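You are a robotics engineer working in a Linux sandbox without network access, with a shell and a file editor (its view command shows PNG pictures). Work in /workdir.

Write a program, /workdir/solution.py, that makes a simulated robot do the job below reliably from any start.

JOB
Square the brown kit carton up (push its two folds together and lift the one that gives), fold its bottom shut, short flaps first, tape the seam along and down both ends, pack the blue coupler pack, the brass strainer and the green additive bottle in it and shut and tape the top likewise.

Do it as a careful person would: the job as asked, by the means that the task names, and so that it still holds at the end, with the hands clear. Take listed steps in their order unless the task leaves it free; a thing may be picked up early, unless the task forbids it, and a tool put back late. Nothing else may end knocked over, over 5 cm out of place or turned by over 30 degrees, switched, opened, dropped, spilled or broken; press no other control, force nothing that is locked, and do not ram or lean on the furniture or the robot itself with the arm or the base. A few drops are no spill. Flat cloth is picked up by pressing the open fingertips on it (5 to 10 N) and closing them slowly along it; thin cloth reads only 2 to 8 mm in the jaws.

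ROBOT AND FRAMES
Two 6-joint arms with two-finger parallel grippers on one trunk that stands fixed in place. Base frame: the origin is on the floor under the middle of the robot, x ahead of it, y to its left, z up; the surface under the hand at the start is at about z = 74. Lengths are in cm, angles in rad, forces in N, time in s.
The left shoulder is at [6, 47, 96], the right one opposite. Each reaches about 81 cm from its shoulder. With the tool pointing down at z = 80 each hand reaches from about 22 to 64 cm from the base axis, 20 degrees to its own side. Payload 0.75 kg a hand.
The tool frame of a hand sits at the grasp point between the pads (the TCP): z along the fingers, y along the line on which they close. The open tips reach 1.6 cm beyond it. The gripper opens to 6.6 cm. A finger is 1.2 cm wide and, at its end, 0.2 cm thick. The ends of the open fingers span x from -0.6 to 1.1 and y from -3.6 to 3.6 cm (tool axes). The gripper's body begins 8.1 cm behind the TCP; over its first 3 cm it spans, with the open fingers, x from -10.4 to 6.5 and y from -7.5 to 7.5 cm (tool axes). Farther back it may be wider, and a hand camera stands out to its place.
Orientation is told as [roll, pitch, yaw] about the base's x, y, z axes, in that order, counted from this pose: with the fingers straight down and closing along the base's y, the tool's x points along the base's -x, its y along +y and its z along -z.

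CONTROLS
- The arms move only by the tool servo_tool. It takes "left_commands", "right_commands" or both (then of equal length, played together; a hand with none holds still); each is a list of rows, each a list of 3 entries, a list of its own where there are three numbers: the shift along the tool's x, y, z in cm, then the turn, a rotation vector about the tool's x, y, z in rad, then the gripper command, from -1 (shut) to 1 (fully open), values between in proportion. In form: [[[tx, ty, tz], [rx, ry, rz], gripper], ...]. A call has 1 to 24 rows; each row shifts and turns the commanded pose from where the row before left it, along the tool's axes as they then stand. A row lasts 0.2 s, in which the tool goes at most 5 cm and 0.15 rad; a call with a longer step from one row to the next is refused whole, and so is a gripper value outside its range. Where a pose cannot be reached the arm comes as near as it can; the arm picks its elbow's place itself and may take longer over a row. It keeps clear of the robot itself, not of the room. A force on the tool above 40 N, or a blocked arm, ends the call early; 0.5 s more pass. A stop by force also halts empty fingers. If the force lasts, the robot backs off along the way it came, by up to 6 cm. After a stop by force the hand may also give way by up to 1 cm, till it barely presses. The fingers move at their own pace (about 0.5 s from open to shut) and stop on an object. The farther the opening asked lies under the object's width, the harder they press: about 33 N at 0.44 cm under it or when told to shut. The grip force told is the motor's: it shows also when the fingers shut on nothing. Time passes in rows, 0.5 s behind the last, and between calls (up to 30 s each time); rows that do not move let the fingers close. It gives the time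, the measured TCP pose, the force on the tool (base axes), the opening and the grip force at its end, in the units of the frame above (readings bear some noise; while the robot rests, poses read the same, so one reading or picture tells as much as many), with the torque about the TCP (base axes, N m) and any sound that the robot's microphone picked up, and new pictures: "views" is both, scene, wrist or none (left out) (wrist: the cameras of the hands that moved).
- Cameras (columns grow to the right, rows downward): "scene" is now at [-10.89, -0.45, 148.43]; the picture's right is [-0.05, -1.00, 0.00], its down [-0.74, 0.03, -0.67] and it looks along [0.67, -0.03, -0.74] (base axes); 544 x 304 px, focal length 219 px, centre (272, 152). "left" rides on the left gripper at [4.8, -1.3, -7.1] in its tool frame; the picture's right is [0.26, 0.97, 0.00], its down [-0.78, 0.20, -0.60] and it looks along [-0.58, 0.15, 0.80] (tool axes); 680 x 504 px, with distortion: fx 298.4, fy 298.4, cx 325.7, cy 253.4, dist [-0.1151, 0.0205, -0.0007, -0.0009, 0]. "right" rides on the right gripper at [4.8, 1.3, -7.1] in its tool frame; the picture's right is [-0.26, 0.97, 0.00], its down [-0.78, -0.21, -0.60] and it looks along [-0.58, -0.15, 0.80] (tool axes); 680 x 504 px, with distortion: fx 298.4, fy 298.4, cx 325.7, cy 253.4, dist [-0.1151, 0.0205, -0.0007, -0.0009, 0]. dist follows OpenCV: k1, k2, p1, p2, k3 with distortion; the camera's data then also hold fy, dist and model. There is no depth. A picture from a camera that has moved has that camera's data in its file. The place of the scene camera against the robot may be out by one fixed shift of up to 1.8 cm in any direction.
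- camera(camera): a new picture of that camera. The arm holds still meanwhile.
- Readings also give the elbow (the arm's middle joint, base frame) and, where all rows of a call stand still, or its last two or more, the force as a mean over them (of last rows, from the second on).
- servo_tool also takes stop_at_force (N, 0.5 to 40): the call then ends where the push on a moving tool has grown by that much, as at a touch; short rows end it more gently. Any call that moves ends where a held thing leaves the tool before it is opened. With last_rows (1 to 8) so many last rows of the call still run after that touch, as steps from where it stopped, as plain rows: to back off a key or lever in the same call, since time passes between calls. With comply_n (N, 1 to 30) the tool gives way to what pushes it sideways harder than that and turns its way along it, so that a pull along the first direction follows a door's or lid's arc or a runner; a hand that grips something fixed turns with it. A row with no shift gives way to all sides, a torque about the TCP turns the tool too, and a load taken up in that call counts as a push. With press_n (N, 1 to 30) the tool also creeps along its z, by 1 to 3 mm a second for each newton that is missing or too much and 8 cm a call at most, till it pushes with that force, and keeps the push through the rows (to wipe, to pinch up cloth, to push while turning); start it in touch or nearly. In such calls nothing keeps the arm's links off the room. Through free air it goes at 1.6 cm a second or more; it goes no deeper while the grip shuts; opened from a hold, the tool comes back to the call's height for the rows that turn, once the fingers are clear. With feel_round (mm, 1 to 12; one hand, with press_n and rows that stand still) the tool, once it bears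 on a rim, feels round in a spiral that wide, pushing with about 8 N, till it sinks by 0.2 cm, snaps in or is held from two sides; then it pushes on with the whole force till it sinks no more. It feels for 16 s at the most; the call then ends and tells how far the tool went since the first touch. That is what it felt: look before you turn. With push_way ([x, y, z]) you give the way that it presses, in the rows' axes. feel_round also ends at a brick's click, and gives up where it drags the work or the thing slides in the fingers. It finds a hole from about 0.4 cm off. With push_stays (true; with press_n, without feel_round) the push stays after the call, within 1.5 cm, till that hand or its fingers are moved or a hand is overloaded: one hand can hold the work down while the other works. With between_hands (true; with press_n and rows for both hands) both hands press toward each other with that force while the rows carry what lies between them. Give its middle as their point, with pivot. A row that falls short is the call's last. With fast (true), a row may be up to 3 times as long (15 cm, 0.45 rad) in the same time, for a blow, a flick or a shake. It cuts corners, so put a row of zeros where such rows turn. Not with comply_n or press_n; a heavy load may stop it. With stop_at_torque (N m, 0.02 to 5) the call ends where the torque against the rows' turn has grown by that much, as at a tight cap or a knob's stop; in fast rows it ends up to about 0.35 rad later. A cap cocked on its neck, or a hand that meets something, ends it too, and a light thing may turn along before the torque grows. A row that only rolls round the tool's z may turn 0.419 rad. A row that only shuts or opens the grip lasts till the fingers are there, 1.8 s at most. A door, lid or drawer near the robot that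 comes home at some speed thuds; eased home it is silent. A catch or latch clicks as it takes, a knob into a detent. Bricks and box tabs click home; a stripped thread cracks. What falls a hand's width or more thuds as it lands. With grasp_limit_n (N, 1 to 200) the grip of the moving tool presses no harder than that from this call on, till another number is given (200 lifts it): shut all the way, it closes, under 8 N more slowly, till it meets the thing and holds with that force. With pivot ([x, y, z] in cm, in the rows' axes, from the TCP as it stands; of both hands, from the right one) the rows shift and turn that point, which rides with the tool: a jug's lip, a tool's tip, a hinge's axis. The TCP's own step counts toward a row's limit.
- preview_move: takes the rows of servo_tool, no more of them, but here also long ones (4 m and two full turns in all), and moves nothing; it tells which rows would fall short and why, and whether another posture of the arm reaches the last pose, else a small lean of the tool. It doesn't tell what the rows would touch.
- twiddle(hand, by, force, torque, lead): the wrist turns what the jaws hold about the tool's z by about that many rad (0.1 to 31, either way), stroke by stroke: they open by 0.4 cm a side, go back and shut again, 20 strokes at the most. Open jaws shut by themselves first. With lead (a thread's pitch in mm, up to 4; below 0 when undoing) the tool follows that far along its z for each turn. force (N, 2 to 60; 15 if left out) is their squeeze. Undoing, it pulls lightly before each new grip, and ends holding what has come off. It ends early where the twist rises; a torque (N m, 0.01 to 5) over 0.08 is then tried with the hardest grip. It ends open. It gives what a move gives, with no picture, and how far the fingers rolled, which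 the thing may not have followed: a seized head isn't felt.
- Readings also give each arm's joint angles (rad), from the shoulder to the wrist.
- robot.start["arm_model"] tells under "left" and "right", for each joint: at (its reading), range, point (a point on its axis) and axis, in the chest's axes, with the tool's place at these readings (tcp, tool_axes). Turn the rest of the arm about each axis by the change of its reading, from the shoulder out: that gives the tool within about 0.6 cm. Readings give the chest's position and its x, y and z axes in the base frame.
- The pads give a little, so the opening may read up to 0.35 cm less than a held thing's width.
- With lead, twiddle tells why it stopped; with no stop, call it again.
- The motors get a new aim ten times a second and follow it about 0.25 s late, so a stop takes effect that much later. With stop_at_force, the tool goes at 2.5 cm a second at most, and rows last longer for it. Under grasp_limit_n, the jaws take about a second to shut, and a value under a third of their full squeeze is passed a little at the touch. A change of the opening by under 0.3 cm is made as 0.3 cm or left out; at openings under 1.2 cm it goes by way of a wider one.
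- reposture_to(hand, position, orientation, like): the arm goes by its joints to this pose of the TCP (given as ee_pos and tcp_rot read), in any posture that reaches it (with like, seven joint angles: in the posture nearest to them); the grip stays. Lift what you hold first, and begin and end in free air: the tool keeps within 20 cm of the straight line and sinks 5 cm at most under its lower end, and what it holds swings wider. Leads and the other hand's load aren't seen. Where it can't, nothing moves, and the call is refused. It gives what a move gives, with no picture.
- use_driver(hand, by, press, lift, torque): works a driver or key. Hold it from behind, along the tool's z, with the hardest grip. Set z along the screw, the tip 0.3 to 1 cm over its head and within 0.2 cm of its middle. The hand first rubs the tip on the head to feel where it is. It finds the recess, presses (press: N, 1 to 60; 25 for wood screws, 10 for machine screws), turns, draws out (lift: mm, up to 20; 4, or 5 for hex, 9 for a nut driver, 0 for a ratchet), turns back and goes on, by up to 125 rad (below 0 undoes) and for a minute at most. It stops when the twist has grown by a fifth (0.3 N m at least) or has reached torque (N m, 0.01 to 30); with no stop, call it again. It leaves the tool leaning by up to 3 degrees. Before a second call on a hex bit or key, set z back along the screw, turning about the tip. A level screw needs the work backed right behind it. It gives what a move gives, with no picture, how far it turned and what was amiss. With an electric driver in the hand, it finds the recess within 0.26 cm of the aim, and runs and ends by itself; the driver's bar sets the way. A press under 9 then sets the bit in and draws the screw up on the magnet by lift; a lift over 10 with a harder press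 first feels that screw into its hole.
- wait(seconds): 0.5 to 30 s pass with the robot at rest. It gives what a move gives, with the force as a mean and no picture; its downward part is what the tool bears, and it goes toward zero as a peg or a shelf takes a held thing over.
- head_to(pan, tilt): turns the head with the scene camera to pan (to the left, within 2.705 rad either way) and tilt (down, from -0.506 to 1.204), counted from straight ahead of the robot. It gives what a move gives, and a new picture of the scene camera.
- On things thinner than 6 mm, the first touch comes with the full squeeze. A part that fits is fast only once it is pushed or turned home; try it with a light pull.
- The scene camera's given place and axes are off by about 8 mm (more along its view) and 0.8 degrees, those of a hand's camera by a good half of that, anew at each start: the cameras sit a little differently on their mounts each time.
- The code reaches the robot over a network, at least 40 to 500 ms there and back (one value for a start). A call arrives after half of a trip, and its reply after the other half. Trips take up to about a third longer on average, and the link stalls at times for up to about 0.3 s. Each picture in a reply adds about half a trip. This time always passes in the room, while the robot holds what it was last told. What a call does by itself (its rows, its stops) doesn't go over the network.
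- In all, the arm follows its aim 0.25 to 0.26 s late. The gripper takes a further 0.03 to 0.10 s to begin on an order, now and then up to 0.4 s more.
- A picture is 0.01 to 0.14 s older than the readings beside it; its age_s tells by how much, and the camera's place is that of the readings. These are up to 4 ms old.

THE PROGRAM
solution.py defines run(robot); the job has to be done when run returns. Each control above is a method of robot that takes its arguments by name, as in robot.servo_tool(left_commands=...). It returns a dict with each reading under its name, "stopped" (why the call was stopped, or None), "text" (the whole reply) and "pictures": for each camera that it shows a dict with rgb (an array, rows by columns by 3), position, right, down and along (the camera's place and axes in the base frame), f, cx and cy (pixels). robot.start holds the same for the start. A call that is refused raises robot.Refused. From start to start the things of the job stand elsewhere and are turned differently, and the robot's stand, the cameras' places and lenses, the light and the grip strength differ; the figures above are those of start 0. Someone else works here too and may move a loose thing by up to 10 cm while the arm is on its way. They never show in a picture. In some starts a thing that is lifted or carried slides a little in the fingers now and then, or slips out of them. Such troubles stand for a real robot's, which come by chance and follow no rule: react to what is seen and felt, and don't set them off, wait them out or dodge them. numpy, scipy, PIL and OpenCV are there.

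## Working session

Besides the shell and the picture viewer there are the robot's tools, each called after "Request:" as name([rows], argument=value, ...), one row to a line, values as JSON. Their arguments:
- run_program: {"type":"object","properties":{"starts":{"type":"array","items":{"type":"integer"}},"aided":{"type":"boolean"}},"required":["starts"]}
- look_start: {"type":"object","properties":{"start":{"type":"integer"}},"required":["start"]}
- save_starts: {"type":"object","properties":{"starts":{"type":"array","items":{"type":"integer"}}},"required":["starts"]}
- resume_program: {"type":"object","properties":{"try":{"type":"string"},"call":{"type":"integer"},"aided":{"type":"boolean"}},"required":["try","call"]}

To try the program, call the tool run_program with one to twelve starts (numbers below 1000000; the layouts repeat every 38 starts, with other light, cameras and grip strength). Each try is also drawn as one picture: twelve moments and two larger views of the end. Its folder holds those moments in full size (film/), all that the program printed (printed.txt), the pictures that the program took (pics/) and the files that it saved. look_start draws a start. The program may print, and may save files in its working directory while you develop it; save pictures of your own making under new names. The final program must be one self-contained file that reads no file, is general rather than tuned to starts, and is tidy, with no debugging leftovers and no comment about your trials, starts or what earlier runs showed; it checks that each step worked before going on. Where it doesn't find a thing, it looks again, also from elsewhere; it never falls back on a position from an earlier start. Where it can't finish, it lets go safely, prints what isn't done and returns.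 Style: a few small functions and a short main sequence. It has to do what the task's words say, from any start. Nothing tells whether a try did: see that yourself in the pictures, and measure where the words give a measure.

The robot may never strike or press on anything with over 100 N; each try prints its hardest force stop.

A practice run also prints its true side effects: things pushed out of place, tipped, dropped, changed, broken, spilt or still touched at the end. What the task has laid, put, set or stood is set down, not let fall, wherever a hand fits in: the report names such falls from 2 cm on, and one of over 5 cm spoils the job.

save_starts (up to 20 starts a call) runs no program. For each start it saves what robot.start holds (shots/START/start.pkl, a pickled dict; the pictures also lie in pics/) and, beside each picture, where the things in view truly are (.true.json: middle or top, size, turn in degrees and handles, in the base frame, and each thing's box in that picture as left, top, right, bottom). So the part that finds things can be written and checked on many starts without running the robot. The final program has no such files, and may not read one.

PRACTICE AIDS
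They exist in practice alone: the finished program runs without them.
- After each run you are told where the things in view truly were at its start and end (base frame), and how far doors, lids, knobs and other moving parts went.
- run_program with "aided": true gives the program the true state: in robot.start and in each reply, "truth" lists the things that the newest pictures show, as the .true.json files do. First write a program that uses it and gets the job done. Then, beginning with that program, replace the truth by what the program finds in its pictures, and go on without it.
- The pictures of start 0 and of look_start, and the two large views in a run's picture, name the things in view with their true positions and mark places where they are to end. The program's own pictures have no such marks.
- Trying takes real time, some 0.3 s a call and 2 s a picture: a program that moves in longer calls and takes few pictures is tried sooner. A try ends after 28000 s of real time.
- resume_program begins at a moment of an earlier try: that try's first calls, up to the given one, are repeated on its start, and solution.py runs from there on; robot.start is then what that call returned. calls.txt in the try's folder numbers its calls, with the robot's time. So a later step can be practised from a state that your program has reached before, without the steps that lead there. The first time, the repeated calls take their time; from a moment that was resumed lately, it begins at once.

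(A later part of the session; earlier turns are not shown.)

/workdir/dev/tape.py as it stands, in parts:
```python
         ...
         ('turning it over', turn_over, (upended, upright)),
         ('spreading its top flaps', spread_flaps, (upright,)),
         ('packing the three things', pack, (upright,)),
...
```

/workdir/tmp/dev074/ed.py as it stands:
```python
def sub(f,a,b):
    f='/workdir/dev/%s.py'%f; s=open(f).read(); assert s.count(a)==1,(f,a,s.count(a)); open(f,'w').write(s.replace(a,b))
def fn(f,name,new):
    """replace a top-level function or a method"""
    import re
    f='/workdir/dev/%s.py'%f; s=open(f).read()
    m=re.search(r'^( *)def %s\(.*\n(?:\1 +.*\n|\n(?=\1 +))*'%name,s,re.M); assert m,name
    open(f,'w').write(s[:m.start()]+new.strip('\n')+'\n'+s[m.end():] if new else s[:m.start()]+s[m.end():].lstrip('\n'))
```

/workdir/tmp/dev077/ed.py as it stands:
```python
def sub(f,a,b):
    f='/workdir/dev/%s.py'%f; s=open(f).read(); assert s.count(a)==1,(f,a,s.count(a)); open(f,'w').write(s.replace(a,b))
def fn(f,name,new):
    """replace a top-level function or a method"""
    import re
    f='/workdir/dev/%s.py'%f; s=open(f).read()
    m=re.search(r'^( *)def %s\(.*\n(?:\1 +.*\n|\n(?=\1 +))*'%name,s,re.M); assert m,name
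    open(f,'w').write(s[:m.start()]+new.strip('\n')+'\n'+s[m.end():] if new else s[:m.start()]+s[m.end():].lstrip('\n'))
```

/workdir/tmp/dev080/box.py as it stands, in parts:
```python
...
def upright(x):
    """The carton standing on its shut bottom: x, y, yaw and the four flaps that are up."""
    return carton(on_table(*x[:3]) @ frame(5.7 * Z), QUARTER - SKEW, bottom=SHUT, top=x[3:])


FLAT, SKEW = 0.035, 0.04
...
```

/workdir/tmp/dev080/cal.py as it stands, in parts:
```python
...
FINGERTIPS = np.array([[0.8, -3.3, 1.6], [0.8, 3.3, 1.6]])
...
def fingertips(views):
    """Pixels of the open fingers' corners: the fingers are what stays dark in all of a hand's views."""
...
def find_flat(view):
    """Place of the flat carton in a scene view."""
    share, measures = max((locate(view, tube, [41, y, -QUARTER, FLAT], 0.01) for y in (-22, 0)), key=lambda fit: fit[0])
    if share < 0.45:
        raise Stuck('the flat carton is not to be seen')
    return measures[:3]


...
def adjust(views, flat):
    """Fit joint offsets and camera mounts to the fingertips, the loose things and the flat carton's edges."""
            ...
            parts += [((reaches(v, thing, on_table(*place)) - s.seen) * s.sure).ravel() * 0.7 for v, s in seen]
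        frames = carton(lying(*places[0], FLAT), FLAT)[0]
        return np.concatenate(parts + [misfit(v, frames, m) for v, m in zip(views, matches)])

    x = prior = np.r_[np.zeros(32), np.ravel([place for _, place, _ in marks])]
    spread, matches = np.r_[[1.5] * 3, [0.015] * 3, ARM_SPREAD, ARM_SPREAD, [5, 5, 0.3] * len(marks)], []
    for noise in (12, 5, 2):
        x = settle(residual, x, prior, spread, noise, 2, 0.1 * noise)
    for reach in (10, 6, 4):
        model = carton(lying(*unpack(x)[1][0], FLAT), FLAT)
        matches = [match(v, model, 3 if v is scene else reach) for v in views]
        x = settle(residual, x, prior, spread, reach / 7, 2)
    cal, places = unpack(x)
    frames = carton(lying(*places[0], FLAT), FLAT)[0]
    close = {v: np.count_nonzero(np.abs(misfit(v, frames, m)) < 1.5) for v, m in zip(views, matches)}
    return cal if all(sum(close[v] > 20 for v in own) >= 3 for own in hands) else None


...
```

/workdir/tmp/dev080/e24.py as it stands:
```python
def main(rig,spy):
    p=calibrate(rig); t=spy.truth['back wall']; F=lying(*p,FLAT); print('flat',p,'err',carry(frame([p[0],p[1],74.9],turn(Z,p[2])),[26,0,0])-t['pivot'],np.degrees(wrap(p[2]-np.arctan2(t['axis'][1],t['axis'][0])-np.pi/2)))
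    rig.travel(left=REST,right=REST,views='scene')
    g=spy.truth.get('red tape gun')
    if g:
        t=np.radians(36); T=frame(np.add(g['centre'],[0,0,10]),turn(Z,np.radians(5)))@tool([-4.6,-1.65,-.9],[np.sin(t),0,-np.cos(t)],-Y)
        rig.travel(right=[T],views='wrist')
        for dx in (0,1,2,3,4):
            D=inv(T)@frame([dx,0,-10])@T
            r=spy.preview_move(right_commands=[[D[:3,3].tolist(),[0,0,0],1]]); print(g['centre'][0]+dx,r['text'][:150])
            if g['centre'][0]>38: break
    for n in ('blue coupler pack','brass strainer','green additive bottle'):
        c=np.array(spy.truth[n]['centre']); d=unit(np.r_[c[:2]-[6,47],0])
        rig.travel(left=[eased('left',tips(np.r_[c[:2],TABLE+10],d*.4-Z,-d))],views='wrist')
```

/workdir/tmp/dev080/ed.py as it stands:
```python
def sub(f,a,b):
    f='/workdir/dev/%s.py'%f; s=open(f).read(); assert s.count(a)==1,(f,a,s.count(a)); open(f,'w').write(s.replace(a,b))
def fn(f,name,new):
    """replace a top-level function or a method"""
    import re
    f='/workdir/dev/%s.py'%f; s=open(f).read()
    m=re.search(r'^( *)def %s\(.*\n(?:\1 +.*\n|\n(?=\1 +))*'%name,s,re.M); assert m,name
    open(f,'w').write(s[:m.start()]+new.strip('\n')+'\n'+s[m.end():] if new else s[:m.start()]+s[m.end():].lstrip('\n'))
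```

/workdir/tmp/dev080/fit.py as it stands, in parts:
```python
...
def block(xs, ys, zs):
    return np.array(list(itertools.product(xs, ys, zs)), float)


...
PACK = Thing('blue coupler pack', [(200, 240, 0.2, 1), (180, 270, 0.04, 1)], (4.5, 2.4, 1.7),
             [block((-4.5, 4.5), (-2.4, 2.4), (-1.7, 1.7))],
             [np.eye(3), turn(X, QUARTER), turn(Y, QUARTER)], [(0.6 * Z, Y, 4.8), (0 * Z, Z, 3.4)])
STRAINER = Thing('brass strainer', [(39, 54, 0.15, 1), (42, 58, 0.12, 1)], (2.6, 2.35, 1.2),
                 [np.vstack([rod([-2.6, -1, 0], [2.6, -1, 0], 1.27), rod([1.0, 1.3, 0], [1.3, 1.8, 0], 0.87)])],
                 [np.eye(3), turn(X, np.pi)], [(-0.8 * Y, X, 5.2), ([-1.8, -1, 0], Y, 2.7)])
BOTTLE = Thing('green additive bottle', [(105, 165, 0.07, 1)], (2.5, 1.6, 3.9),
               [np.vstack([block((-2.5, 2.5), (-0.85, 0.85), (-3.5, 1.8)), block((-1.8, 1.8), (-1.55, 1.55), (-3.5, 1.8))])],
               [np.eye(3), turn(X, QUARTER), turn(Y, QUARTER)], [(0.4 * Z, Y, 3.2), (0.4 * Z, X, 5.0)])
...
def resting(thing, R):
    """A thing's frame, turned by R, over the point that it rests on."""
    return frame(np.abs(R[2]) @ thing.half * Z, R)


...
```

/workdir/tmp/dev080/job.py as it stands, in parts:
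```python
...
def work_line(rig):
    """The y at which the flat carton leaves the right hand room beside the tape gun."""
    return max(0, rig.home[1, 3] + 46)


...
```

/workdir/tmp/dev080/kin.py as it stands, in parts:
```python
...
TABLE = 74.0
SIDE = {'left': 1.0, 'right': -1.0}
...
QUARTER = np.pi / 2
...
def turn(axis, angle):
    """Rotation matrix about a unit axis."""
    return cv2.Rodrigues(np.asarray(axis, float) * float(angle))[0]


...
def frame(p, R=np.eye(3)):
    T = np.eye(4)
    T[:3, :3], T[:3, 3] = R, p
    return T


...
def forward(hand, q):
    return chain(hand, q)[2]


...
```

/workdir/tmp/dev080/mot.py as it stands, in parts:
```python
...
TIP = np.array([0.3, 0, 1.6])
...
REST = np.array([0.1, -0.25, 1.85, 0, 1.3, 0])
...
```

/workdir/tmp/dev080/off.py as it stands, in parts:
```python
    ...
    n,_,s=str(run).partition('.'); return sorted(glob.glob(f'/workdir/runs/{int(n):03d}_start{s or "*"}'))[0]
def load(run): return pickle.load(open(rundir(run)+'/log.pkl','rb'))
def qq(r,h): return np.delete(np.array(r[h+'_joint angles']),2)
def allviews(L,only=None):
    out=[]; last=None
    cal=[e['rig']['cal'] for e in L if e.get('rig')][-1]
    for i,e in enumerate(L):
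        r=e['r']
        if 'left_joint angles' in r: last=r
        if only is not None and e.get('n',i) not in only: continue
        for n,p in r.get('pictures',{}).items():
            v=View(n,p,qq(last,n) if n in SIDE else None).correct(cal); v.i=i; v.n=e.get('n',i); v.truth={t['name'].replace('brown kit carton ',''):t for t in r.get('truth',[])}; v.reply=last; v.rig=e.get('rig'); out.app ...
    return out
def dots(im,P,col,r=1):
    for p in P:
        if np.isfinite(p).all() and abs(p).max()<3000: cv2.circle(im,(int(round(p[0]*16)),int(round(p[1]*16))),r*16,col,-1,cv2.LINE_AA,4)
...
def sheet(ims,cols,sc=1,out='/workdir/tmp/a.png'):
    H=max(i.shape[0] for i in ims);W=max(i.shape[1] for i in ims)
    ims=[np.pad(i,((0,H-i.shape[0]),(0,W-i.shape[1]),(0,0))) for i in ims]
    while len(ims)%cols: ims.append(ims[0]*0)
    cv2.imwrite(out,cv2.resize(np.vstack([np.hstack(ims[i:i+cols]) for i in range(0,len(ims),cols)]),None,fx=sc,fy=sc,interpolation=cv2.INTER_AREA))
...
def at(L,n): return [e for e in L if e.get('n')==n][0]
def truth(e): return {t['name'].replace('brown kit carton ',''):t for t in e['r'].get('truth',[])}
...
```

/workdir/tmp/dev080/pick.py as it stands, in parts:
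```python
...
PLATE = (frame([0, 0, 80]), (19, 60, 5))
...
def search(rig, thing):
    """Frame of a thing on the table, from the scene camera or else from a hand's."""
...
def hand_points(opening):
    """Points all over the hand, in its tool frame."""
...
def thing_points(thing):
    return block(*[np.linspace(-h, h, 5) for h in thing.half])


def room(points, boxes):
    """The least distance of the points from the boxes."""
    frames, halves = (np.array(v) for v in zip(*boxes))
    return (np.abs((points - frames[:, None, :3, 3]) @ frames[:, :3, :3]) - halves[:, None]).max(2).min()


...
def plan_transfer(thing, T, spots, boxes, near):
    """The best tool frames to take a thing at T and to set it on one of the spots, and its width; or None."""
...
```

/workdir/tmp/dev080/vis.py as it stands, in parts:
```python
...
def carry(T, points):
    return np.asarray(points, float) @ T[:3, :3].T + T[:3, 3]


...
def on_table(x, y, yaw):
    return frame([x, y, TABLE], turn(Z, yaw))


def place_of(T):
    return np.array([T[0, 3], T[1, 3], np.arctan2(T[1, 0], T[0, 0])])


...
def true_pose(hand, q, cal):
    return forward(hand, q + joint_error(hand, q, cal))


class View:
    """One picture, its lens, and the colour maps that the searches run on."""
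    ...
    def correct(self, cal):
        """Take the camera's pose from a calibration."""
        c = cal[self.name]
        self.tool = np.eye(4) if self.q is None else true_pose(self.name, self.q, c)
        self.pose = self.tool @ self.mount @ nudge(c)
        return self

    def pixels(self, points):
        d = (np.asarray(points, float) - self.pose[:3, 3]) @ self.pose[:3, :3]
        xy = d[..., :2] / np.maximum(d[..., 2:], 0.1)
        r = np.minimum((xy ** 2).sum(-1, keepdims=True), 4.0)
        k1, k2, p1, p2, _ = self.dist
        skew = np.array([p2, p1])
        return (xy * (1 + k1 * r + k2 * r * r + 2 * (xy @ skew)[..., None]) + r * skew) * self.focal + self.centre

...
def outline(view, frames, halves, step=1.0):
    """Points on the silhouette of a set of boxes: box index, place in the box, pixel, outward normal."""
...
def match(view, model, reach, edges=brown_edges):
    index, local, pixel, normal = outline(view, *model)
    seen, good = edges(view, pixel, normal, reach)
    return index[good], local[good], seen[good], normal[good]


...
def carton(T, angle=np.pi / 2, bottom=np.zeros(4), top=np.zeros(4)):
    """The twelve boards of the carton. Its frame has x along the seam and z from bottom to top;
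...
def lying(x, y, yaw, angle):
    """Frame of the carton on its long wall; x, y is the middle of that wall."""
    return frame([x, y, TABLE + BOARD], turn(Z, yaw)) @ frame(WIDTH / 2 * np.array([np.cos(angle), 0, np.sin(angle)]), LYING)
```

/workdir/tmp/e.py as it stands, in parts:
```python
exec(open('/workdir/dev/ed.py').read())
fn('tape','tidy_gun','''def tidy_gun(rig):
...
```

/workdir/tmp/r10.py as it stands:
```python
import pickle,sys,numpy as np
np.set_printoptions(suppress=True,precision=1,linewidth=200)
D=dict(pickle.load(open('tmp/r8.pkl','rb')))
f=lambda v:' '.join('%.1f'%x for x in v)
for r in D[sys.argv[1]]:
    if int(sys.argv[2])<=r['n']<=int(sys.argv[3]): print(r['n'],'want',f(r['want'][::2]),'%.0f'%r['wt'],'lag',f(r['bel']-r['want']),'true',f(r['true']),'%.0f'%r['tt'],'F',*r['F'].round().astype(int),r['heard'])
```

```bash
cd /workdir; python3 tmp/r8.py 'runs/082*'; python3 tmp/r10.py 82.207 220 231; cat > tmp/q1.py <<'E'
# squaring trace: tips in frame of true front wall, lag, force, wall angle
exec(open('/workdir/dev/off.py').read())
L=load(sys.argv[1]); F=None
f=lambda v:' '.join('%.1f'%x for x in v)
for e in L[1:]:
    t=truth(e); r=e['r']; c=t.get('brown kit carton')
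    if c: F=on_table(*c['centre'][:2],np.radians(c['yaw']))
    if not int(sys.argv[2])<=e['n']<=int(sys.argv[3]) or e['name']!='servo_tool': continue
    st=e['rig']; o=[]
    for h in SIDE:
        T=true_pose(h,qq(r,h),st['cal'][h]); W=true_pose(h,st['goal'][h],st['cal'][h])
        o.append('|%s %s lag %s F %d %d'%(h[0],f(carry(inv(F)@T,TIP)[::2]),f((carry(T-W,TIP)@F[:3,:3])[::2]),*(r[h+'_wrist_force']@F[:3,:3])[::2]))
    w=[(180-t[k]['now'] if k=='back wall' else t[k]['now']) for k in('left wall','right wall','back wall') if k in t]
    print(e['n'],'a%.0f'%w[0] if w else '-',f(F[:2,3]),'%.0f'%np.degrees(place_of(F)[2]),*o)
E
python3 tmp/q1.py 81.206 99 109; python3 tmp/q1.py 81.207 88 96;  python3 tmp/q1.py 81.220 83 89; python3 tmp/q1.py 81.222 81 92
```

```text
220 want -14.1 -1.3 68 lag -0.5 0.2 0.2 true -12.2 1.0 -0.3 67 F -5 4 -3 rip
221 want -13.4 -1.2 68 lag -0.1 -0.1 -0.2 true -12.2 0.4 -1.9 63 F -12 5 -4 
222 want -12.5 -1.2 68 lag 0.4 -0.1 0.2 true -12.2 0.5 -1.6 63 F -1 -5 -5 
223 want -12.5 -1.2 68 lag 0.3 -0.1 0.3 true -12.2 0.5 -1.6 63 F -8 0 -4 
224 want -12.5 -2.3 67 lag 0.4 0.1 0.6 true -12.2 0.6 -2.3 63 F -7 1 -2 rip
225 want -12.5 -5.1 64 lag 0.6 -0.1 0.5 true -12.2 0.5 -5.2 60 F -7 2 -1 rip
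226 want -12.5 -5.0 50 lag 0.8 -0.1 -0.0 true -12.2 0.1 -5.2 46 F -8 5 -5 
227 want -12.5 -4.8 43 lag 0.8 -0.1 -0.2 true -12.3 0.2 -5.0 39 F -7 7 -5 snap
228 want -16.0 -3.8 43 lag 0.2 -0.1 0.2 true -16.2 0.2 -3.4 38 F 3 -5 -5 
229 want 0.5 3.2 30 lag 0.2 0.2 0.4 true -0.3 -27.3 3.1 25 F -1 3 -1 
99 a2 40.1 2.0 -88 |l -11.3 -0.9 lag 0.4 0.6 F -2 5 |r 27.9 0.1 lag -0.1 0.3 F 4 10
100 a2 40.1 2.0 -88 |l -11.3 -0.9 lag 0.4 0.9 F -6 11 |r 27.9 0.1 lag -0.1 0.3 F 2 9
101 a2 40.1 2.0 -88 |l -11.3 -0.8 lag 0.4 0.9 F -6 11 |r 28.1 0.5 lag 0.0 -0.2 F 0 -2
102 a2 40.2 2.0 -88 |l -11.3 -0.8 lag 0.4 0.9 F -6 10 |r 28.0 0.7 lag -0.1 0.0 F 0 -1
103 a2 40.2 2.0 -88 |l -11.3 -0.8 lag 0.4 0.9 F -6 12 |r 28.0 0.7 lag -0.0 0.0 F 0 -3
104 a2 40.2 2.0 -88 |l -11.3 -0.8 lag 0.4 0.9 F -6 12 |r 28.0 0.7 lag -0.0 0.0 F 0 -2
105 a2 40.3 2.1 -88 |l -11.2 -0.8 lag 0.4 0.9 F -8 11 |r 27.1 0.5 lag 1.3 -0.2 F 14 5
106 a2 40.4 2.4 -88 |l -11.2 -0.8 lag -0.5 -0.0 F -30 -2 |r 27.0 0.6 lag 0.9 -0.1 F 31 1
107 a6 40.3 2.4 -88 |l -11.2 -0.8 lag -0.5 -0.1 F -30 -2 |r 27.0 1.6 lag 0.9 -0.2 F 29 -1
108 a17 40.0 2.3 -88 |l -11.2 -0.4 lag -0.9 -0.8 F -27 -4 |r 26.6 4.0 lag 0.6 0.1 F 30 3
88 a2 40.4 -0.3 -88 |l -12.1 0.1 lag 0.2 0.5 F -7 11 |r 27.2 -0.5 lag -0.2 0.1 F 2 5
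89 a2 40.4 -0.3 -88 |l -12.1 0.1 lag 0.3 0.5 F -7 9 |r 27.2 -0.6 lag -0.2 0.3 F 5 12
90 a2 40.4 -0.3 -88 |l -12.1 0.1 lag 0.3 0.5 F -9 13 |r 27.2 -0.1 lag -0.2 -0.2 F 0 -3
91 a2 40.4 -0.3 -88 |l -12.1 0.1 lag 0.3 0.5 F -8 11 |r 27.4 0.2 lag -0.0 0.1 F -1 -3
92 a2 40.4 -0.3 -88 |l -12.1 0.1 lag 0.3 0.5 F -8 10 |r 27.4 0.1 lag 0.0 0.0 F 0 1
93 a2 40.4 -0.3 -88 |l -12.1 0.1 lag 0.3 0.5 F -8 10 |r 27.5 0.0 lag 0.1 -0.0 F 0 1
94 a2 40.5 0.4 -89 |l -11.4 0.1 lag 0.4 0.5 F -4 7 |r 26.0 0.1 lag 0.4 0.0 F 5 1
95 a2 40.6 0.8 -89 |l -11.3 0.1 lag -0.5 -0.1 F -6 3 |r 25.9 0.1 lag -0.1 0.0 F 7 0
83 a2 41.1 -4.3 -90 |l -22.1 -0.8 lag 0.3 0.5 F -4 8 |r 17.0 0.6 lag -0.4 0.8 F 1 13
84 a2 41.1 -4.3 -90 |l -22.1 -0.8 lag 0.3 0.5 F -4 7 |r 17.3 1.2 lag -0.1 -0.1 F -2 -2
85 a2 41.1 -4.3 -90 |l -22.1 -0.8 lag 0.3 0.5 F -2 7 |r 17.5 1.3 lag 0.1 0.1 F -1 -2
86 a2 41.1 -4.3 -90 |l -22.1 -0.8 lag 0.3 0.5 F -4 8 |r 17.3 1.5 lag -0.0 0.2 F 1 2
87 a2 41.1 -4.3 -90 |l -22.1 -0.8 lag 0.3 0.5 F -3 8 |r 17.4 1.3 lag 0.0 0.1 F 1 0
88 a2 41.1 -4.3 -90 |l -22.1 -0.8 lag 0.3 0.5 F -4 9 |r 15.0 1.3 lag 0.1 0.1 F 1 1
89 a2 41.1 -4.3 -90 |l -19.3 -0.1 lag 2.6 0.6 F 0 -1 |r 12.0 2.0 lag -2.9 0.8 F 0 1
81 a2 42.8 -1.4 -95 |l -12.2 -0.1 lag 0.1 0.3 F -3 3 |r 27.6 0.0 lag -0.0 0.2 F 4 8
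82 a2 42.8 -1.4 -95 |l -12.1 -0.0 lag 0.1 0.6 F -4 6 |r 27.6 0.0 lag -0.0 0.2 F 4 8
83 a2 42.8 -1.4 -95 |l -12.0 0.0 lag 0.2 0.9 F -6 9 |r 27.5 0.1 lag -0.0 0.3 F 3 8
84 a2 42.8 -1.4 -95 |l -12.0 0.0 lag 0.2 0.9 F -6 9 |r 27.6 0.6 lag 0.0 -0.1 F -1 -3
85 a2 42.8 -1.4 -95 |l -12.0 0.1 lag 0.2 0.9 F -5 9 |r 27.5 0.7 lag -0.0 0.1 F 0 -2
86 a2 42.9 -0.8 -95 |l -11.5 -0.0 lag 0.2 0.8 F -5 8 |r 26.0 0.6 lag 0.4 -0.0 F 6 1
87 a2 43.1 -0.5 -94 |l -11.3 0.0 lag -0.4 -0.1 F -27 -1 |r 26.1 0.6 lag 0.2 -0.1 F 30 3
88 a6 43.1 -0.5 -95 |l -11.3 -0.0 lag -0.4 -0.1 F -28 -3 |r 25.9 1.7 lag 0.0 -0.0 F 28 -2
89 a16 42.9 -0.8 -94 |l -11.4 0.2 lag -0.6 -0.2 F -23 -4 |r 25.5 4.0 lag -0.1 0.1 F 23 2
90 a27 42.8 -0.8 -94 |l -11.3 0.3 lag -0.4 -0.2 F -10 -4 |r 24.4 6.9 lag -0.2 0.3 F 12 1
91 a40 42.6 -0.8 -94 |l -11.4 0.2 lag -0.2 -0.2 F -3 -3 |r 22.4 9.8 lag -0.0 -0.0 F 5 1
92 a65 42.7 -2.5 -94 |l -11.5 1.2 lag -0.1 0.1 F -5 0 |r 18.1 13.4 lag -0.1 0.3 F 3 -1
```

```bash
cd /workdir; cat > tmp/c1.py <<'E'
# cache calibration inputs + touch data of logged runs -> tmp/cal/NAME.pkl
exec(open('/workdir/dev/off.py').read())
os.makedirs('tmp/cal',exist_ok=True)
for d in sorted(sum((glob.glob(a) for a in sys.argv[1:]),[])):
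    L=pickle.load(open(d+'/log.pkl','rb')); raw=[]; last=None; touch=press=None; guns=[]
    for e in L[1:]:
        r=e['r']; st=e['rig']
        if 'left_joint angles' in r: last=r
        if st.get('step',0)==0: raw+=[(n,p,qq(last,n) if n in SIDE else None) for n,p in r.get('pictures',{}).items()]
        if st.get('step')==2 and e['name']=='servo_tool' and st['grip']['left']==-1:
            q={h:qq(r,h) for h in SIDE}
            if touch is None and all(r[h+'_wrist_force'][2]>=6.5 for h in SIDE): touch=q
            if press is None and np.linalg.norm(st['push']['right'])>23: press=q
    pickle.dump(dict(raw=raw[-11:],touch=touch,press=press,cal=L[-1]['rig']['cal'],truth=truth(L[0])),open('tmp/cal/%s.pkl'%d[6:].replace('_start','.'),'wb'))
E
python3 tmp/c1.py 'runs/07[02347]*' 'runs/081*'; cat > tmp/c2.py <<'E'
exec(open('/workdir/dev/off.py').read())
def score(D,cal):
    tip=lambda h,q:carry(true_pose(h,q[h],cal[h]),TIP)
    return np.array([tip('left',D['touch'])[2]-TABLE,tip('right',D['touch'])[2]-TABLE,np.linalg.norm(tip('left',D['press'])-tip('right',D['press']))-37.3])
CACHE={os.path.basename(f)[:-4]:f for f in sorted(glob.glob('/workdir/tmp/cal/*.pkl'))}
def get(n): return pickle.load(open(CACHE[n],'rb'))
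if __name__=='__main__' and len(sys.argv)>1:
    S={n:score(D,D['cal']) for n in CACHE for D in [get(n)]}
    A=np.array(list(S.values())); print(len(A)); print(np.percentile(A,[0,10,25,50,75,90,100],axis=0).T)
    for n in sorted(S,key=lambda n:-np.abs(S[n]).max())[:12]: D=get(n); print(n,S[n],D['cal']['left'][:3],D['cal']['right'][:3],D['cal']['scene'][:3])
E
python3 tmp/c2.py 1
```

```text
48
[[-0.88 -0.44 -0.12  0.01  0.07  0.14  0.21]
 [-0.56 -0.06 -0.02  0.03  0.08  0.14  0.64]
 [-5.91 -0.63 -0.49 -0.33 -0.16  0.1   0.93]]
81.220 [-0.84  0.64 -5.91] [ 0.08  0.11 -1.17] [ 0.34  0.04 -0.61] [-0.01 -0.33  0.76]
81.206 [-0.88  0.05  0.93] [0.41 0.14 0.02] [-0.11  0.28 -0.07] [ 0.32 -0.11 -0.01]
73.90 [ 0.03  0.09 -0.79] [-0.43  0.42 -0.01] [0.03 0.23 0.17] [-0.61  0.16  0.03]
74.128 [ 0.14  0.06 -0.77] [-0.24  0.33  0.29] [ 0.28 -0.02  0.42] [-0.05  0.06  0.77]
73.66 [-0.75 -0.06  0.03] [ 0.14 -0.45  0.87] [-0.11 -0.22  0.74] [-0.41 -0.16 -0.06]
72.54 [-0.72  0.02  0.4 ] [-0.1  -0.02  0.02] [-0.13  0.28 -0.57] [-0.11 -0.44 -0.63]
77.80 [-0.13 -0.04 -0.7 ] [-0.86  0.08  0.17] [ 0.28 -0.56 -0.8 ] [ 0.57 -1.35 -0.1 ]
70.54 [-0.66  0.08  0.32] [-0.1 -0.1  0. ] [-0.05  0.12 -0.62] [-0.01  0.09 -0.77]
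72.52 [ 0.1   0.1  -0.65] [-0.06 -0.14  0.71] [ 0.07 -0.01 -0.68] [-1.37  0.02 -1.22]
81.212 [-0.26  0.02 -0.62] [ 0.23 -0.02 -0.41] [ 0.07 -0.26  0.26] [ 0.5   0.18 -1.02]
70.42 [-0.05  0.18 -0.62] [-0.01 -0.08  0.63] [0.02 0.31 0.24] [-1.15  0.34  0.85]
73.69 [-0.    0.04 -0.58] [ 0.1  -0.7  -0.11] [-0.15 -0.16 -0.12] [-1.06 -0.33  0.52]
```

```bash
cd /workdir; cat > tmp/c3.py <<'E'
import sys; A=sys.argv[1:]; sys.argv=sys.argv[:1]
exec(open('/workdir/tmp/c2.py').read())
ims=[]
for a in A:
    n,h=a.split(':'); h={'l':'left','r':'right'}[h]; D=get(n); V=[View(*r).correct(D['cal']) for r in D['raw']]
    own=[v for v in V if v.name==h]; c=fingertips(own); flat=find_flat(V[-1]); m=carton(lying(*flat,FLAT),FLAT)
    print(a,(own[0].pixels(carry(own[0].tool,FINGERTIPS))-c).ravel(),np.degrees(D['cal'][h][3:12]).round(1),D['cal'][h][12]*1e3,[len(match(v,m,4)[0]) for v in own])
    for v in own:
        im=bgr(v); dots(im,c,(0,0,255),4); dots(im,outline(v,*m)[2],(0,255,255),2); ims.append(im)
sheet(ims,5,.45)
E
python3 tmp/c3.py 81.220:l 81.206:l 73.66:l 81.207:r
```

```text
81.220:l [-0.03  0.14  0.03 -0.14] [ 0.4  0.5 -0.1  1.1  1.  -0.7 -2.  -1.6 -0.1] 1.3004124344109222 [77, 28, 30, 31, 63]
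81.206:l [-0.02  0.16  0.04 -0.17] [-0.1  0.8  0.2 -0.9  1.  -0.8  1.3 -1.1 -6.8] 1.007954953615648 [54, 25, 56, 39, 50]
73.66:l [ 0.01  0.16 -0.03 -0.2 ] [ 0.   0.3 -0.5 -0.9  0.9 -1.   1.9 -0.5  1.8] 1.1687990875245462 [95, 56, 60, 99, 114]
81.207:r [-0.07 -0.01  0.06  0.02] [ 0.2 -0.1 -0.  -1.1  0.6 -0.3  3.2 -0.2 -1. ] 0.6760311613422267 [26, 87, 62, 71, 33]
```

View /workdir/tmp/a.png

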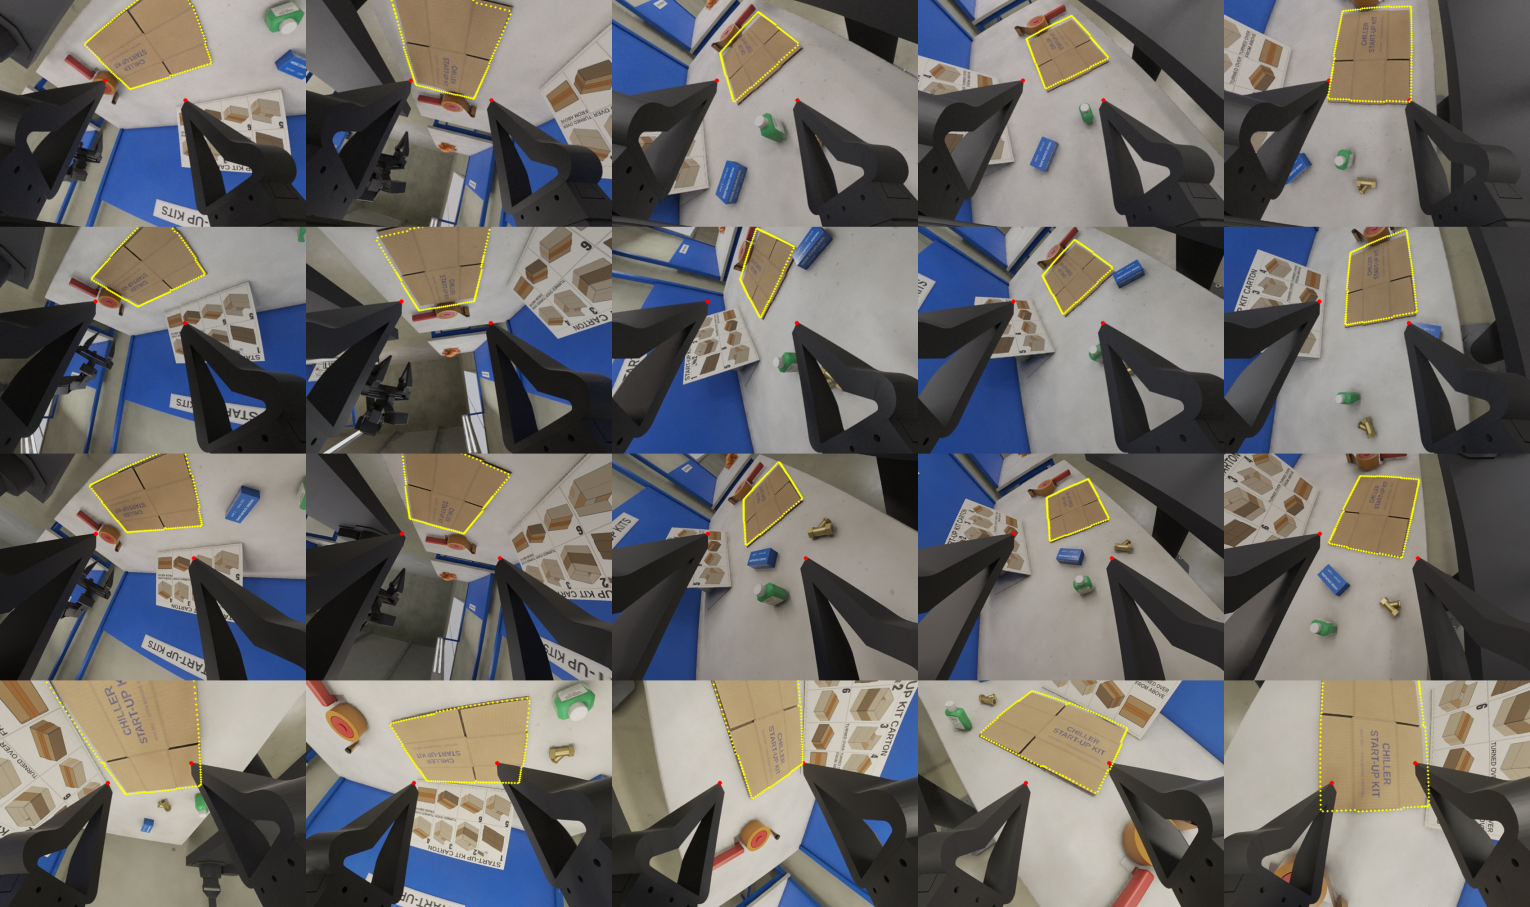

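```bash
cd /workdir; cat > tmp/c4.py <<'E'
import sys; A=sys.argv[1:]; sys.argv=sys.argv[:1]
exec(open('/workdir/tmp/c2.py').read())
import re
src=re.search(r'def adjust.*?\n\n\ndef',open('dev/cal.py').read(),re.S).group()[:-3].replace("    return cal if all(","    return cal,close,matches\n    return cal if all(")
VAR={'base':[], 'long':[("(10, 6, 4)","(20, 15, 10, 10, 6, 4, 4)")], 'long2':[("(10, 6, 4)","(12, 12, 10, 8, 6, 4)")]}
lm=landmarks
for n in (A[1:] or CACHE):
    D=get(n); V=[View(*r) for r in D['raw']]; flat=find_flat(V[-1]); marks=list(lm(V,flat)); landmarks=lambda *a:marks
    for k in A[0].split(','):
        s=src
        for a,b in VAR[k]: assert a in s; s=s.replace(a,b)
        exec(s); t=time.time(); cal,close,matches=adjust(V,flat)
        print(n,k,score(D,cal),[int(close[v]) for v in V[:10:2]],[int(close[v]) for v in V[1::2]],int(close[V[-1]]),'%.2f'%(sum(close.values())/sum(len(m[0]) for m in matches)),'%.0fs'%(time.time()-t),flush=True)
E
python3 tmp/c4.py base,long,long2 81.220 81.206 73.66 81.207 72.54
```

```text
81.220 base [-0.84  0.64 -5.91] [89, 84, 69, 105, 108] [63, 27, 13, 26, 41] 178 0.89 2s
81.220 long [ 0.01  0.6  -6.98] [92, 90, 82, 89, 115] [105, 98, 116, 121, 117] 195 0.99 4s
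81.220 long2 [ 0.01  0.61 -6.96] [94, 88, 78, 86, 112] [97, 99, 112, 122, 114] 194 0.99 4s
81.206 base [-0.88  0.05  0.93] [75, 53, 53, 78, 80] [48, 34, 22, 31, 56] 139 0.88 2s
81.206 long [ 0.19  0.07 -0.16] [99, 73, 65, 82, 89] [95, 100, 119, 106, 121] 163 0.99 4s
81.206 long2 [ 0.18  0.07 -0.17] [99, 77, 63, 83, 88] [100, 101, 121, 101, 123] 163 0.99 4s
73.66 base [-0.72 -0.06  0.02] [82, 83, 69, 91, 88] [96, 36, 35, 51, 95] 190 0.88 2s
73.66 long [ 0.01 -0.05 -0.26] [96, 83, 62, 91, 107] [109, 116, 118, 106, 125] 186 0.97 4s
73.66 long2 [-0.   -0.05 -0.26] [91, 80, 61, 88, 108] [103, 110, 109, 107, 123] 186 0.98 4s
81.207 base [ 0.11 -0.56 -0.1 ] [1, 40, 24, 30, 13] [135, 120, 122, 93, 114] 146 0.93 2s
81.207 long [ 0.11  0.07 -0.31] [77, 79, 66, 108, 74] [136, 117, 134, 126, 126] 163 0.98 4s
81.207 long2 [ 0.11  0.07 -0.31] [77, 74, 66, 110, 75] [135, 117, 133, 112, 121] 158 0.98 4s
72.54 base [-0.72  0.02  0.41] [104, 81, 83, 77, 84] [65, 39, 22, 32, 46] 127 0.84 2s
72.54 long [ 0.08  0.05 -0.2 ] [101, 79, 83, 91, 96] [93, 95, 114, 96, 117] 150 0.99 4s
72.54 long2 [ 0.07  0.05 -0.19] [101, 80, 84, 95, 92] [98, 98, 117, 81, 115] 147 0.99 3s
```

```bash
cd /workdir; sed -i "s/'long2':.*/'long3':[(\"(10, 6, 4)\",\"(20, 15, 12, 10, 10, 8, 6, 4, 4)\")]}/" tmp/c4.py; N=$(ls tmp/cal | sed 's/.pkl//'); python3 tmp/c4.py long3 $(echo "$N" | head -24) > tmp/o1 & python3 tmp/c4.py long3 $(ls tmp/cal | sed 's/.pkl//' | tail -24) > tmp/o2; wait; python3 - <<'E'
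import re,numpy as np
np.set_printoptions(suppress=True,precision=2,linewidth=200)
R=[l for f in('tmp/o1','tmp/o2') for l in open(f)]
A=np.array([[float(x) for x in re.findall(r'-?\d+\.?\d*',l.split('long3')[1])] for l in R])
B=np.c_[A[:,:3],A[:,3:8].min(1),A[:,8:13].min(1),A[:,13:15]]
print(np.percentile(B,[0,5,25,50,75,95,100],axis=0).T)
for i in list(np.argsort(-np.abs(A[:,:2]).max(1))[:4])+list(np.argsort(A[:,14])[:3]): print(R[i],end='')
E
```

```text
[[ -0.2   -0.12   0.01   0.06   0.15   0.28   0.34]
 [ -0.1   -0.05  -0.01   0.04   0.08   0.26   0.6 ]
 [ -6.97  -0.74  -0.5   -0.35  -0.28  -0.16   0.01]
 [ 38.    42.05  58.75  64.    69.    76.95  83.  ]
 [ 49.    55.25  88.    95.5  105.   111.65 119.  ]
 [ 90.   117.35 144.25 153.5  163.   180.4  195.  ]
 [  0.96   0.97   0.98   0.99   0.99   1.     1.  ]]
81.220 long3 [ 0.01  0.6  -6.97] [93, 89, 83, 86, 111] [104, 98, 117, 121, 117] 195 0.99 5s
70.39 long3 [ 0.34 -0.08 -0.49] [90, 88, 38, 88, 110] [108, 93, 113, 107, 108] 162 0.98 6s
72.39 long3 [ 0.32 -0.04 -0.55] [91, 86, 41, 81, 112] [109, 93, 108, 87, 103] 160 0.98 5s
77.77 long3 [ 0.29 -0.05 -0.41] [83, 83, 59, 94, 101] [111, 96, 118, 119, 124] 155 0.98 6s
77.80 long3 [-0.12  0.26 -0.74] [86, 94, 90, 44, 65] [117, 89, 100, 115, 88] 152 0.96 5s
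74.72 long3 [-0.   -0.01 -0.2 ] [93, 88, 71, 118, 112] [103, 83, 120, 132, 124] 148 0.96 5s
70.42 long3 [-0.05  0.26 -0.63] [74, 79, 76, 62, 81] [107, 97, 134, 137, 100] 155 0.97 5s
```

```bash
cd /workdir; python3 - <<'E'
exec(open('dev/ed.py').read())
sub('cal',"(10, 6, 4)","(20, 15, 12, 10, 10, 8, 6, 4, 4)")
sub('cal',"sum(close[v] > 20 for v in own) >= 3","sum(close[v] > 35 for v in own) >= 4")
sub('job',"rig.home[1, 3] + 46","rig.home[1, 3] + 48")
E
python3 - <<'E'
exec(open('/workdir/dev/off.py').read())
L=load('81.206'); last=None
for e in L[1:]:
    t=truth(e)
    if e['n']>360:
        b=t.get('green additive bottle'); 
        if b and (last is None or np.abs(np.subtract(b['centre'],last)).max()>.25):
            last=b['centre']; print(e['n'],carry(inv(on_table(*e['rig']['carton'][:3])),last).round(1),b['tilt'],b['yaw'],{k[:7]:round(v['now']) for k,v in t.items() if 'top flap' in k})
E
python3 tmp/q1.py 81.206 109 196 | awk '{print $1,$2,$3,$4,$5}' | uniq -f1 | tr '\n' ';'
```

```text
361 [-8.2 35.3  1.6] 90 -171.0 {'front t': -50, 'right t': 0, 'left to': 0, 'back to': -40}
378 [-0.5  2.6 23.1] 81 63.0 {'back to': -40, 'right t': 0, 'left to': 0, 'front t': -50}
379 [-0.4  2.7 17.2] 86 64.0 {'back to': -40, 'right t': 0, 'left to': 0, 'front t': -50}
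380 [-0.4  2.7 11.1] 89 65.0 {'back to': -40, 'right t': 0, 'left to': 0, 'front t': -50}
381 [-0.2  2.6  5.6] 87 64.0 {'back to': -40, 'right t': 0, 'left to': 0, 'front t': -50}
382 [-0.4  2.6  5.3] 71 61.0 {'back to': -40, 'right t': 0, 'front t': -50, 'left to': 0}
383 [-0.1  2.7  5.9] 76 63.0 {'back to': -40, 'right t': 0, 'left to': 0, 'front t': -50}
384 [-0.4  2.4  4.8] 47 64.0 {'back to': -40, 'right t': 0, 'front t': -50, 'left to': 0}
385 [-0.7  2.8  4.2] 48 52.0 {'back to': -40, 'right t': 0, 'front t': -50, 'left to': 0}
401 [-0.5  2.5  4.1] 49 53.0 {'left to': 153, 'right t': 143, 'back to': -40, 'front t': -50}
404 [0.2 2.3 4.6] 47 54.0 {'left to': 152, 'right t': 122, 'back to': -40, 'front t': -50}
405 [0.3 1.4 4.1] 49 53.0 {'left to': 152, 'right t': 115, 'back to': -40, 'front t': -50}
406 [0.6 0.5 4.1] 49 52.0 {'left to': 152, 'right t': 113, 'back to': -40, 'front t': -50}
410 [ 0.8 -0.2  4.1] 49 52.0 {'left to': 152, 'right t': 113, 'back to': -40, 'front t': -50}
418 [-0.1  3.5  4.1] 49 51.0 {'front t': 25, 'back to': 23, 'right t': 83, 'left to': 93}
435 [-0.8  2.6  4.1] 52 52.0 {'left to': 153, 'right t': 144, 'front t': 6, 'back to': 5}
437 [-1.   2.2  4. ] 52 52.0 {'left to': 152, 'right t': 139, 'front t': 6, 'back to': 5}
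446 [-0.8  3.7  4. ] 52 52.0 {'back to': 22, 'front t': 26, 'right t': 83, 'left to': 93}
462 [-1.   2.7  3.7] 60 50.0 {'left to': 153, 'right t': 152, 'back to': 5, 'front t': 6}
464 [-0.9  2.3  4.2] 61 50.0 {'left to': 153, 'right t': 153, 'back to': 5, 'front t': 6}
466 [-1.1  1.9  4.2] 61 50.0 {'left to': 153, 'right t': 153, 'back to': 5, 'front t': 6}
469 [-1.1  1.8  3.7] 60 50.0 {'left to': 124, 'right t': 110, 'back to': 5, 'front t': 6}
111 a25 41.1 0.9 -89;112 a7 39.8 4.1 -89;113 a7 39.8 4.2 -89;117 - 39.8 4.2 -89;120 a7 39.8 4.2 -89;121 a3 39.8 4.2 -88;122 a2 39.8 4.2 -89;123 a2 39.9 2.4 -89;124 a3 39.8 2.2 -89;138 a3 39.8 2.1 -89;143 a3 40.1 2.5 -89;144 a3 40.1 2.8 -89;145 a7 40.0 2.8 -90;146 a18 39.8 2.8 -90;147 a32 39.7 2.6 -89;148 a49 39.3 1.9 -89;149 a32 39.3 0.4 -89;150 a35 39.6 -1.3 -87;151 a18 39.5 13.7 -95;166 a18 39.5 14.3 -95;167 a18 39.5 14.5 -95;186 a18 39.6 15.1 -95;187 a26 39.6 15.1 -95;188 a40 39.5 15.1 -95;189 a62 39.4 13.3 -96;190 a117 38.6 4.7 -95;191 a111 38.8 6.7 -95;192 a135 39.2 9.6 -95;193 a84 38.5 7.4 -95;
```

```bash
cd /workdir; cat > tmp/p1.py <<'E'
exec(open('/workdir/dev/off.py').read())
L=load('81.206')
print([e['n'] for e in L[1:] if truth(e).get('green additive bottle',{'tilt':0})['tilt']>45][0])
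st=at(L,361)['rig']; c=st['carton']; U=on_table(*c[:3])
walls=[(T @ frame(-2 * Y), half + [0.5, 3.1 if half[0] < 9 else 2, 0]) for k, (T, half) in enumerate(zip(*upright(c))) if k % 3 != 1]
boxes=walls+[PLATE]+[(st['kit'][t.name],t.half) for t in (PACK,STRAINER)]
for point,yaw,lean in (((-1.2,3,.6),QUARTER,0),((-3.2,3,1.2),0,.2),((-3.2,3,1.4),0,.3),((-2.8,2.8,1.4),0,.3)):
    spots = [(0.6 * abs(off) + 0.2 * np.linalg.norm(shift),U @ frame(point + shift, turn(Y, lean) @ turn(Z, yaw + half + off))) for half in (0, np.pi) for off in (0, QUARTER) for shift in block((-0.6, 0, 0.6), (-0.7, 0, 0.7), [0])]
    o=[]
    for a in np.arange(6)*1.05:
        T=on_table(45,36,a)@resting(BOTTLE,BOTTLE.rests[1]); p=plan_transfer(BOTTLE,T,spots,boxes,forward('left',REST))
        if not p: o.append('-'); continue
        P=p[1]@inv(p[0])@T; A=inv(U)@P
        o.append('%.1f,%.1f ax%.0f h%.1f t%.1f'%(*A[:2,3],abs(A[0,2]),room(carry(p[1],hand_points(p[2]+1.1)),boxes),room(carry(P,thing_points(BOTTLE)),boxes)))
    print(point,lean,' | '.join(o))
E
python3 tmp/p1.py
```

```text
171
(-1.2, 3, 0.6) 0 -1.8,3.0 ax1 h0.5 t0.3 | -1.8,3.0 ax1 h0.3 t0.3 | -1.8,3.0 ax1 h0.5 t0.3 | -1.8,3.0 ax1 h0.5 t0.3 | -1.8,3.0 ax1 h0.5 t0.3 | -1.8,3.0 ax1 h0.5 t0.3
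(-3.2, 3, 1.2) 0.2 -3.5,3.0 ax1 h0.3 t1.7 | -3.5,3.0 ax1 h0.3 t1.7 | -3.5,3.0 ax1 h0.3 t1.7 | -2.9,2.3 ax1 h0.4 t1.1 | -2.9,2.3 ax1 h0.4 t1.1 | -2.9,2.3 ax1 h0.4 t1.1
(-3.2, 3, 1.4) 0.3 -3.3,2.3 ax1 h0.4 t1.4 | -3.3,2.3 ax1 h0.4 t1.4 | -3.3,2.3 ax1 h0.4 t1.4 | -3.3,2.3 ax1 h0.4 t1.4 | -2.7,2.3 ax1 h0.3 t0.9 | -2.7,2.3 ax1 h0.3 t0.9
(-2.8, 2.8, 1.4) 0.3 -2.9,2.8 ax1 h0.4 t1.1 | -2.9,2.8 ax1 h0.4 t1.1 | -2.9,2.8 ax1 h0.4 t1.1 | -2.9,2.8 ax1 h0.4 t1.1 | -2.3,2.1 ax0 h0.0 t1.5 | -2.3,2.1 ax0 h0.0 t1.5
```

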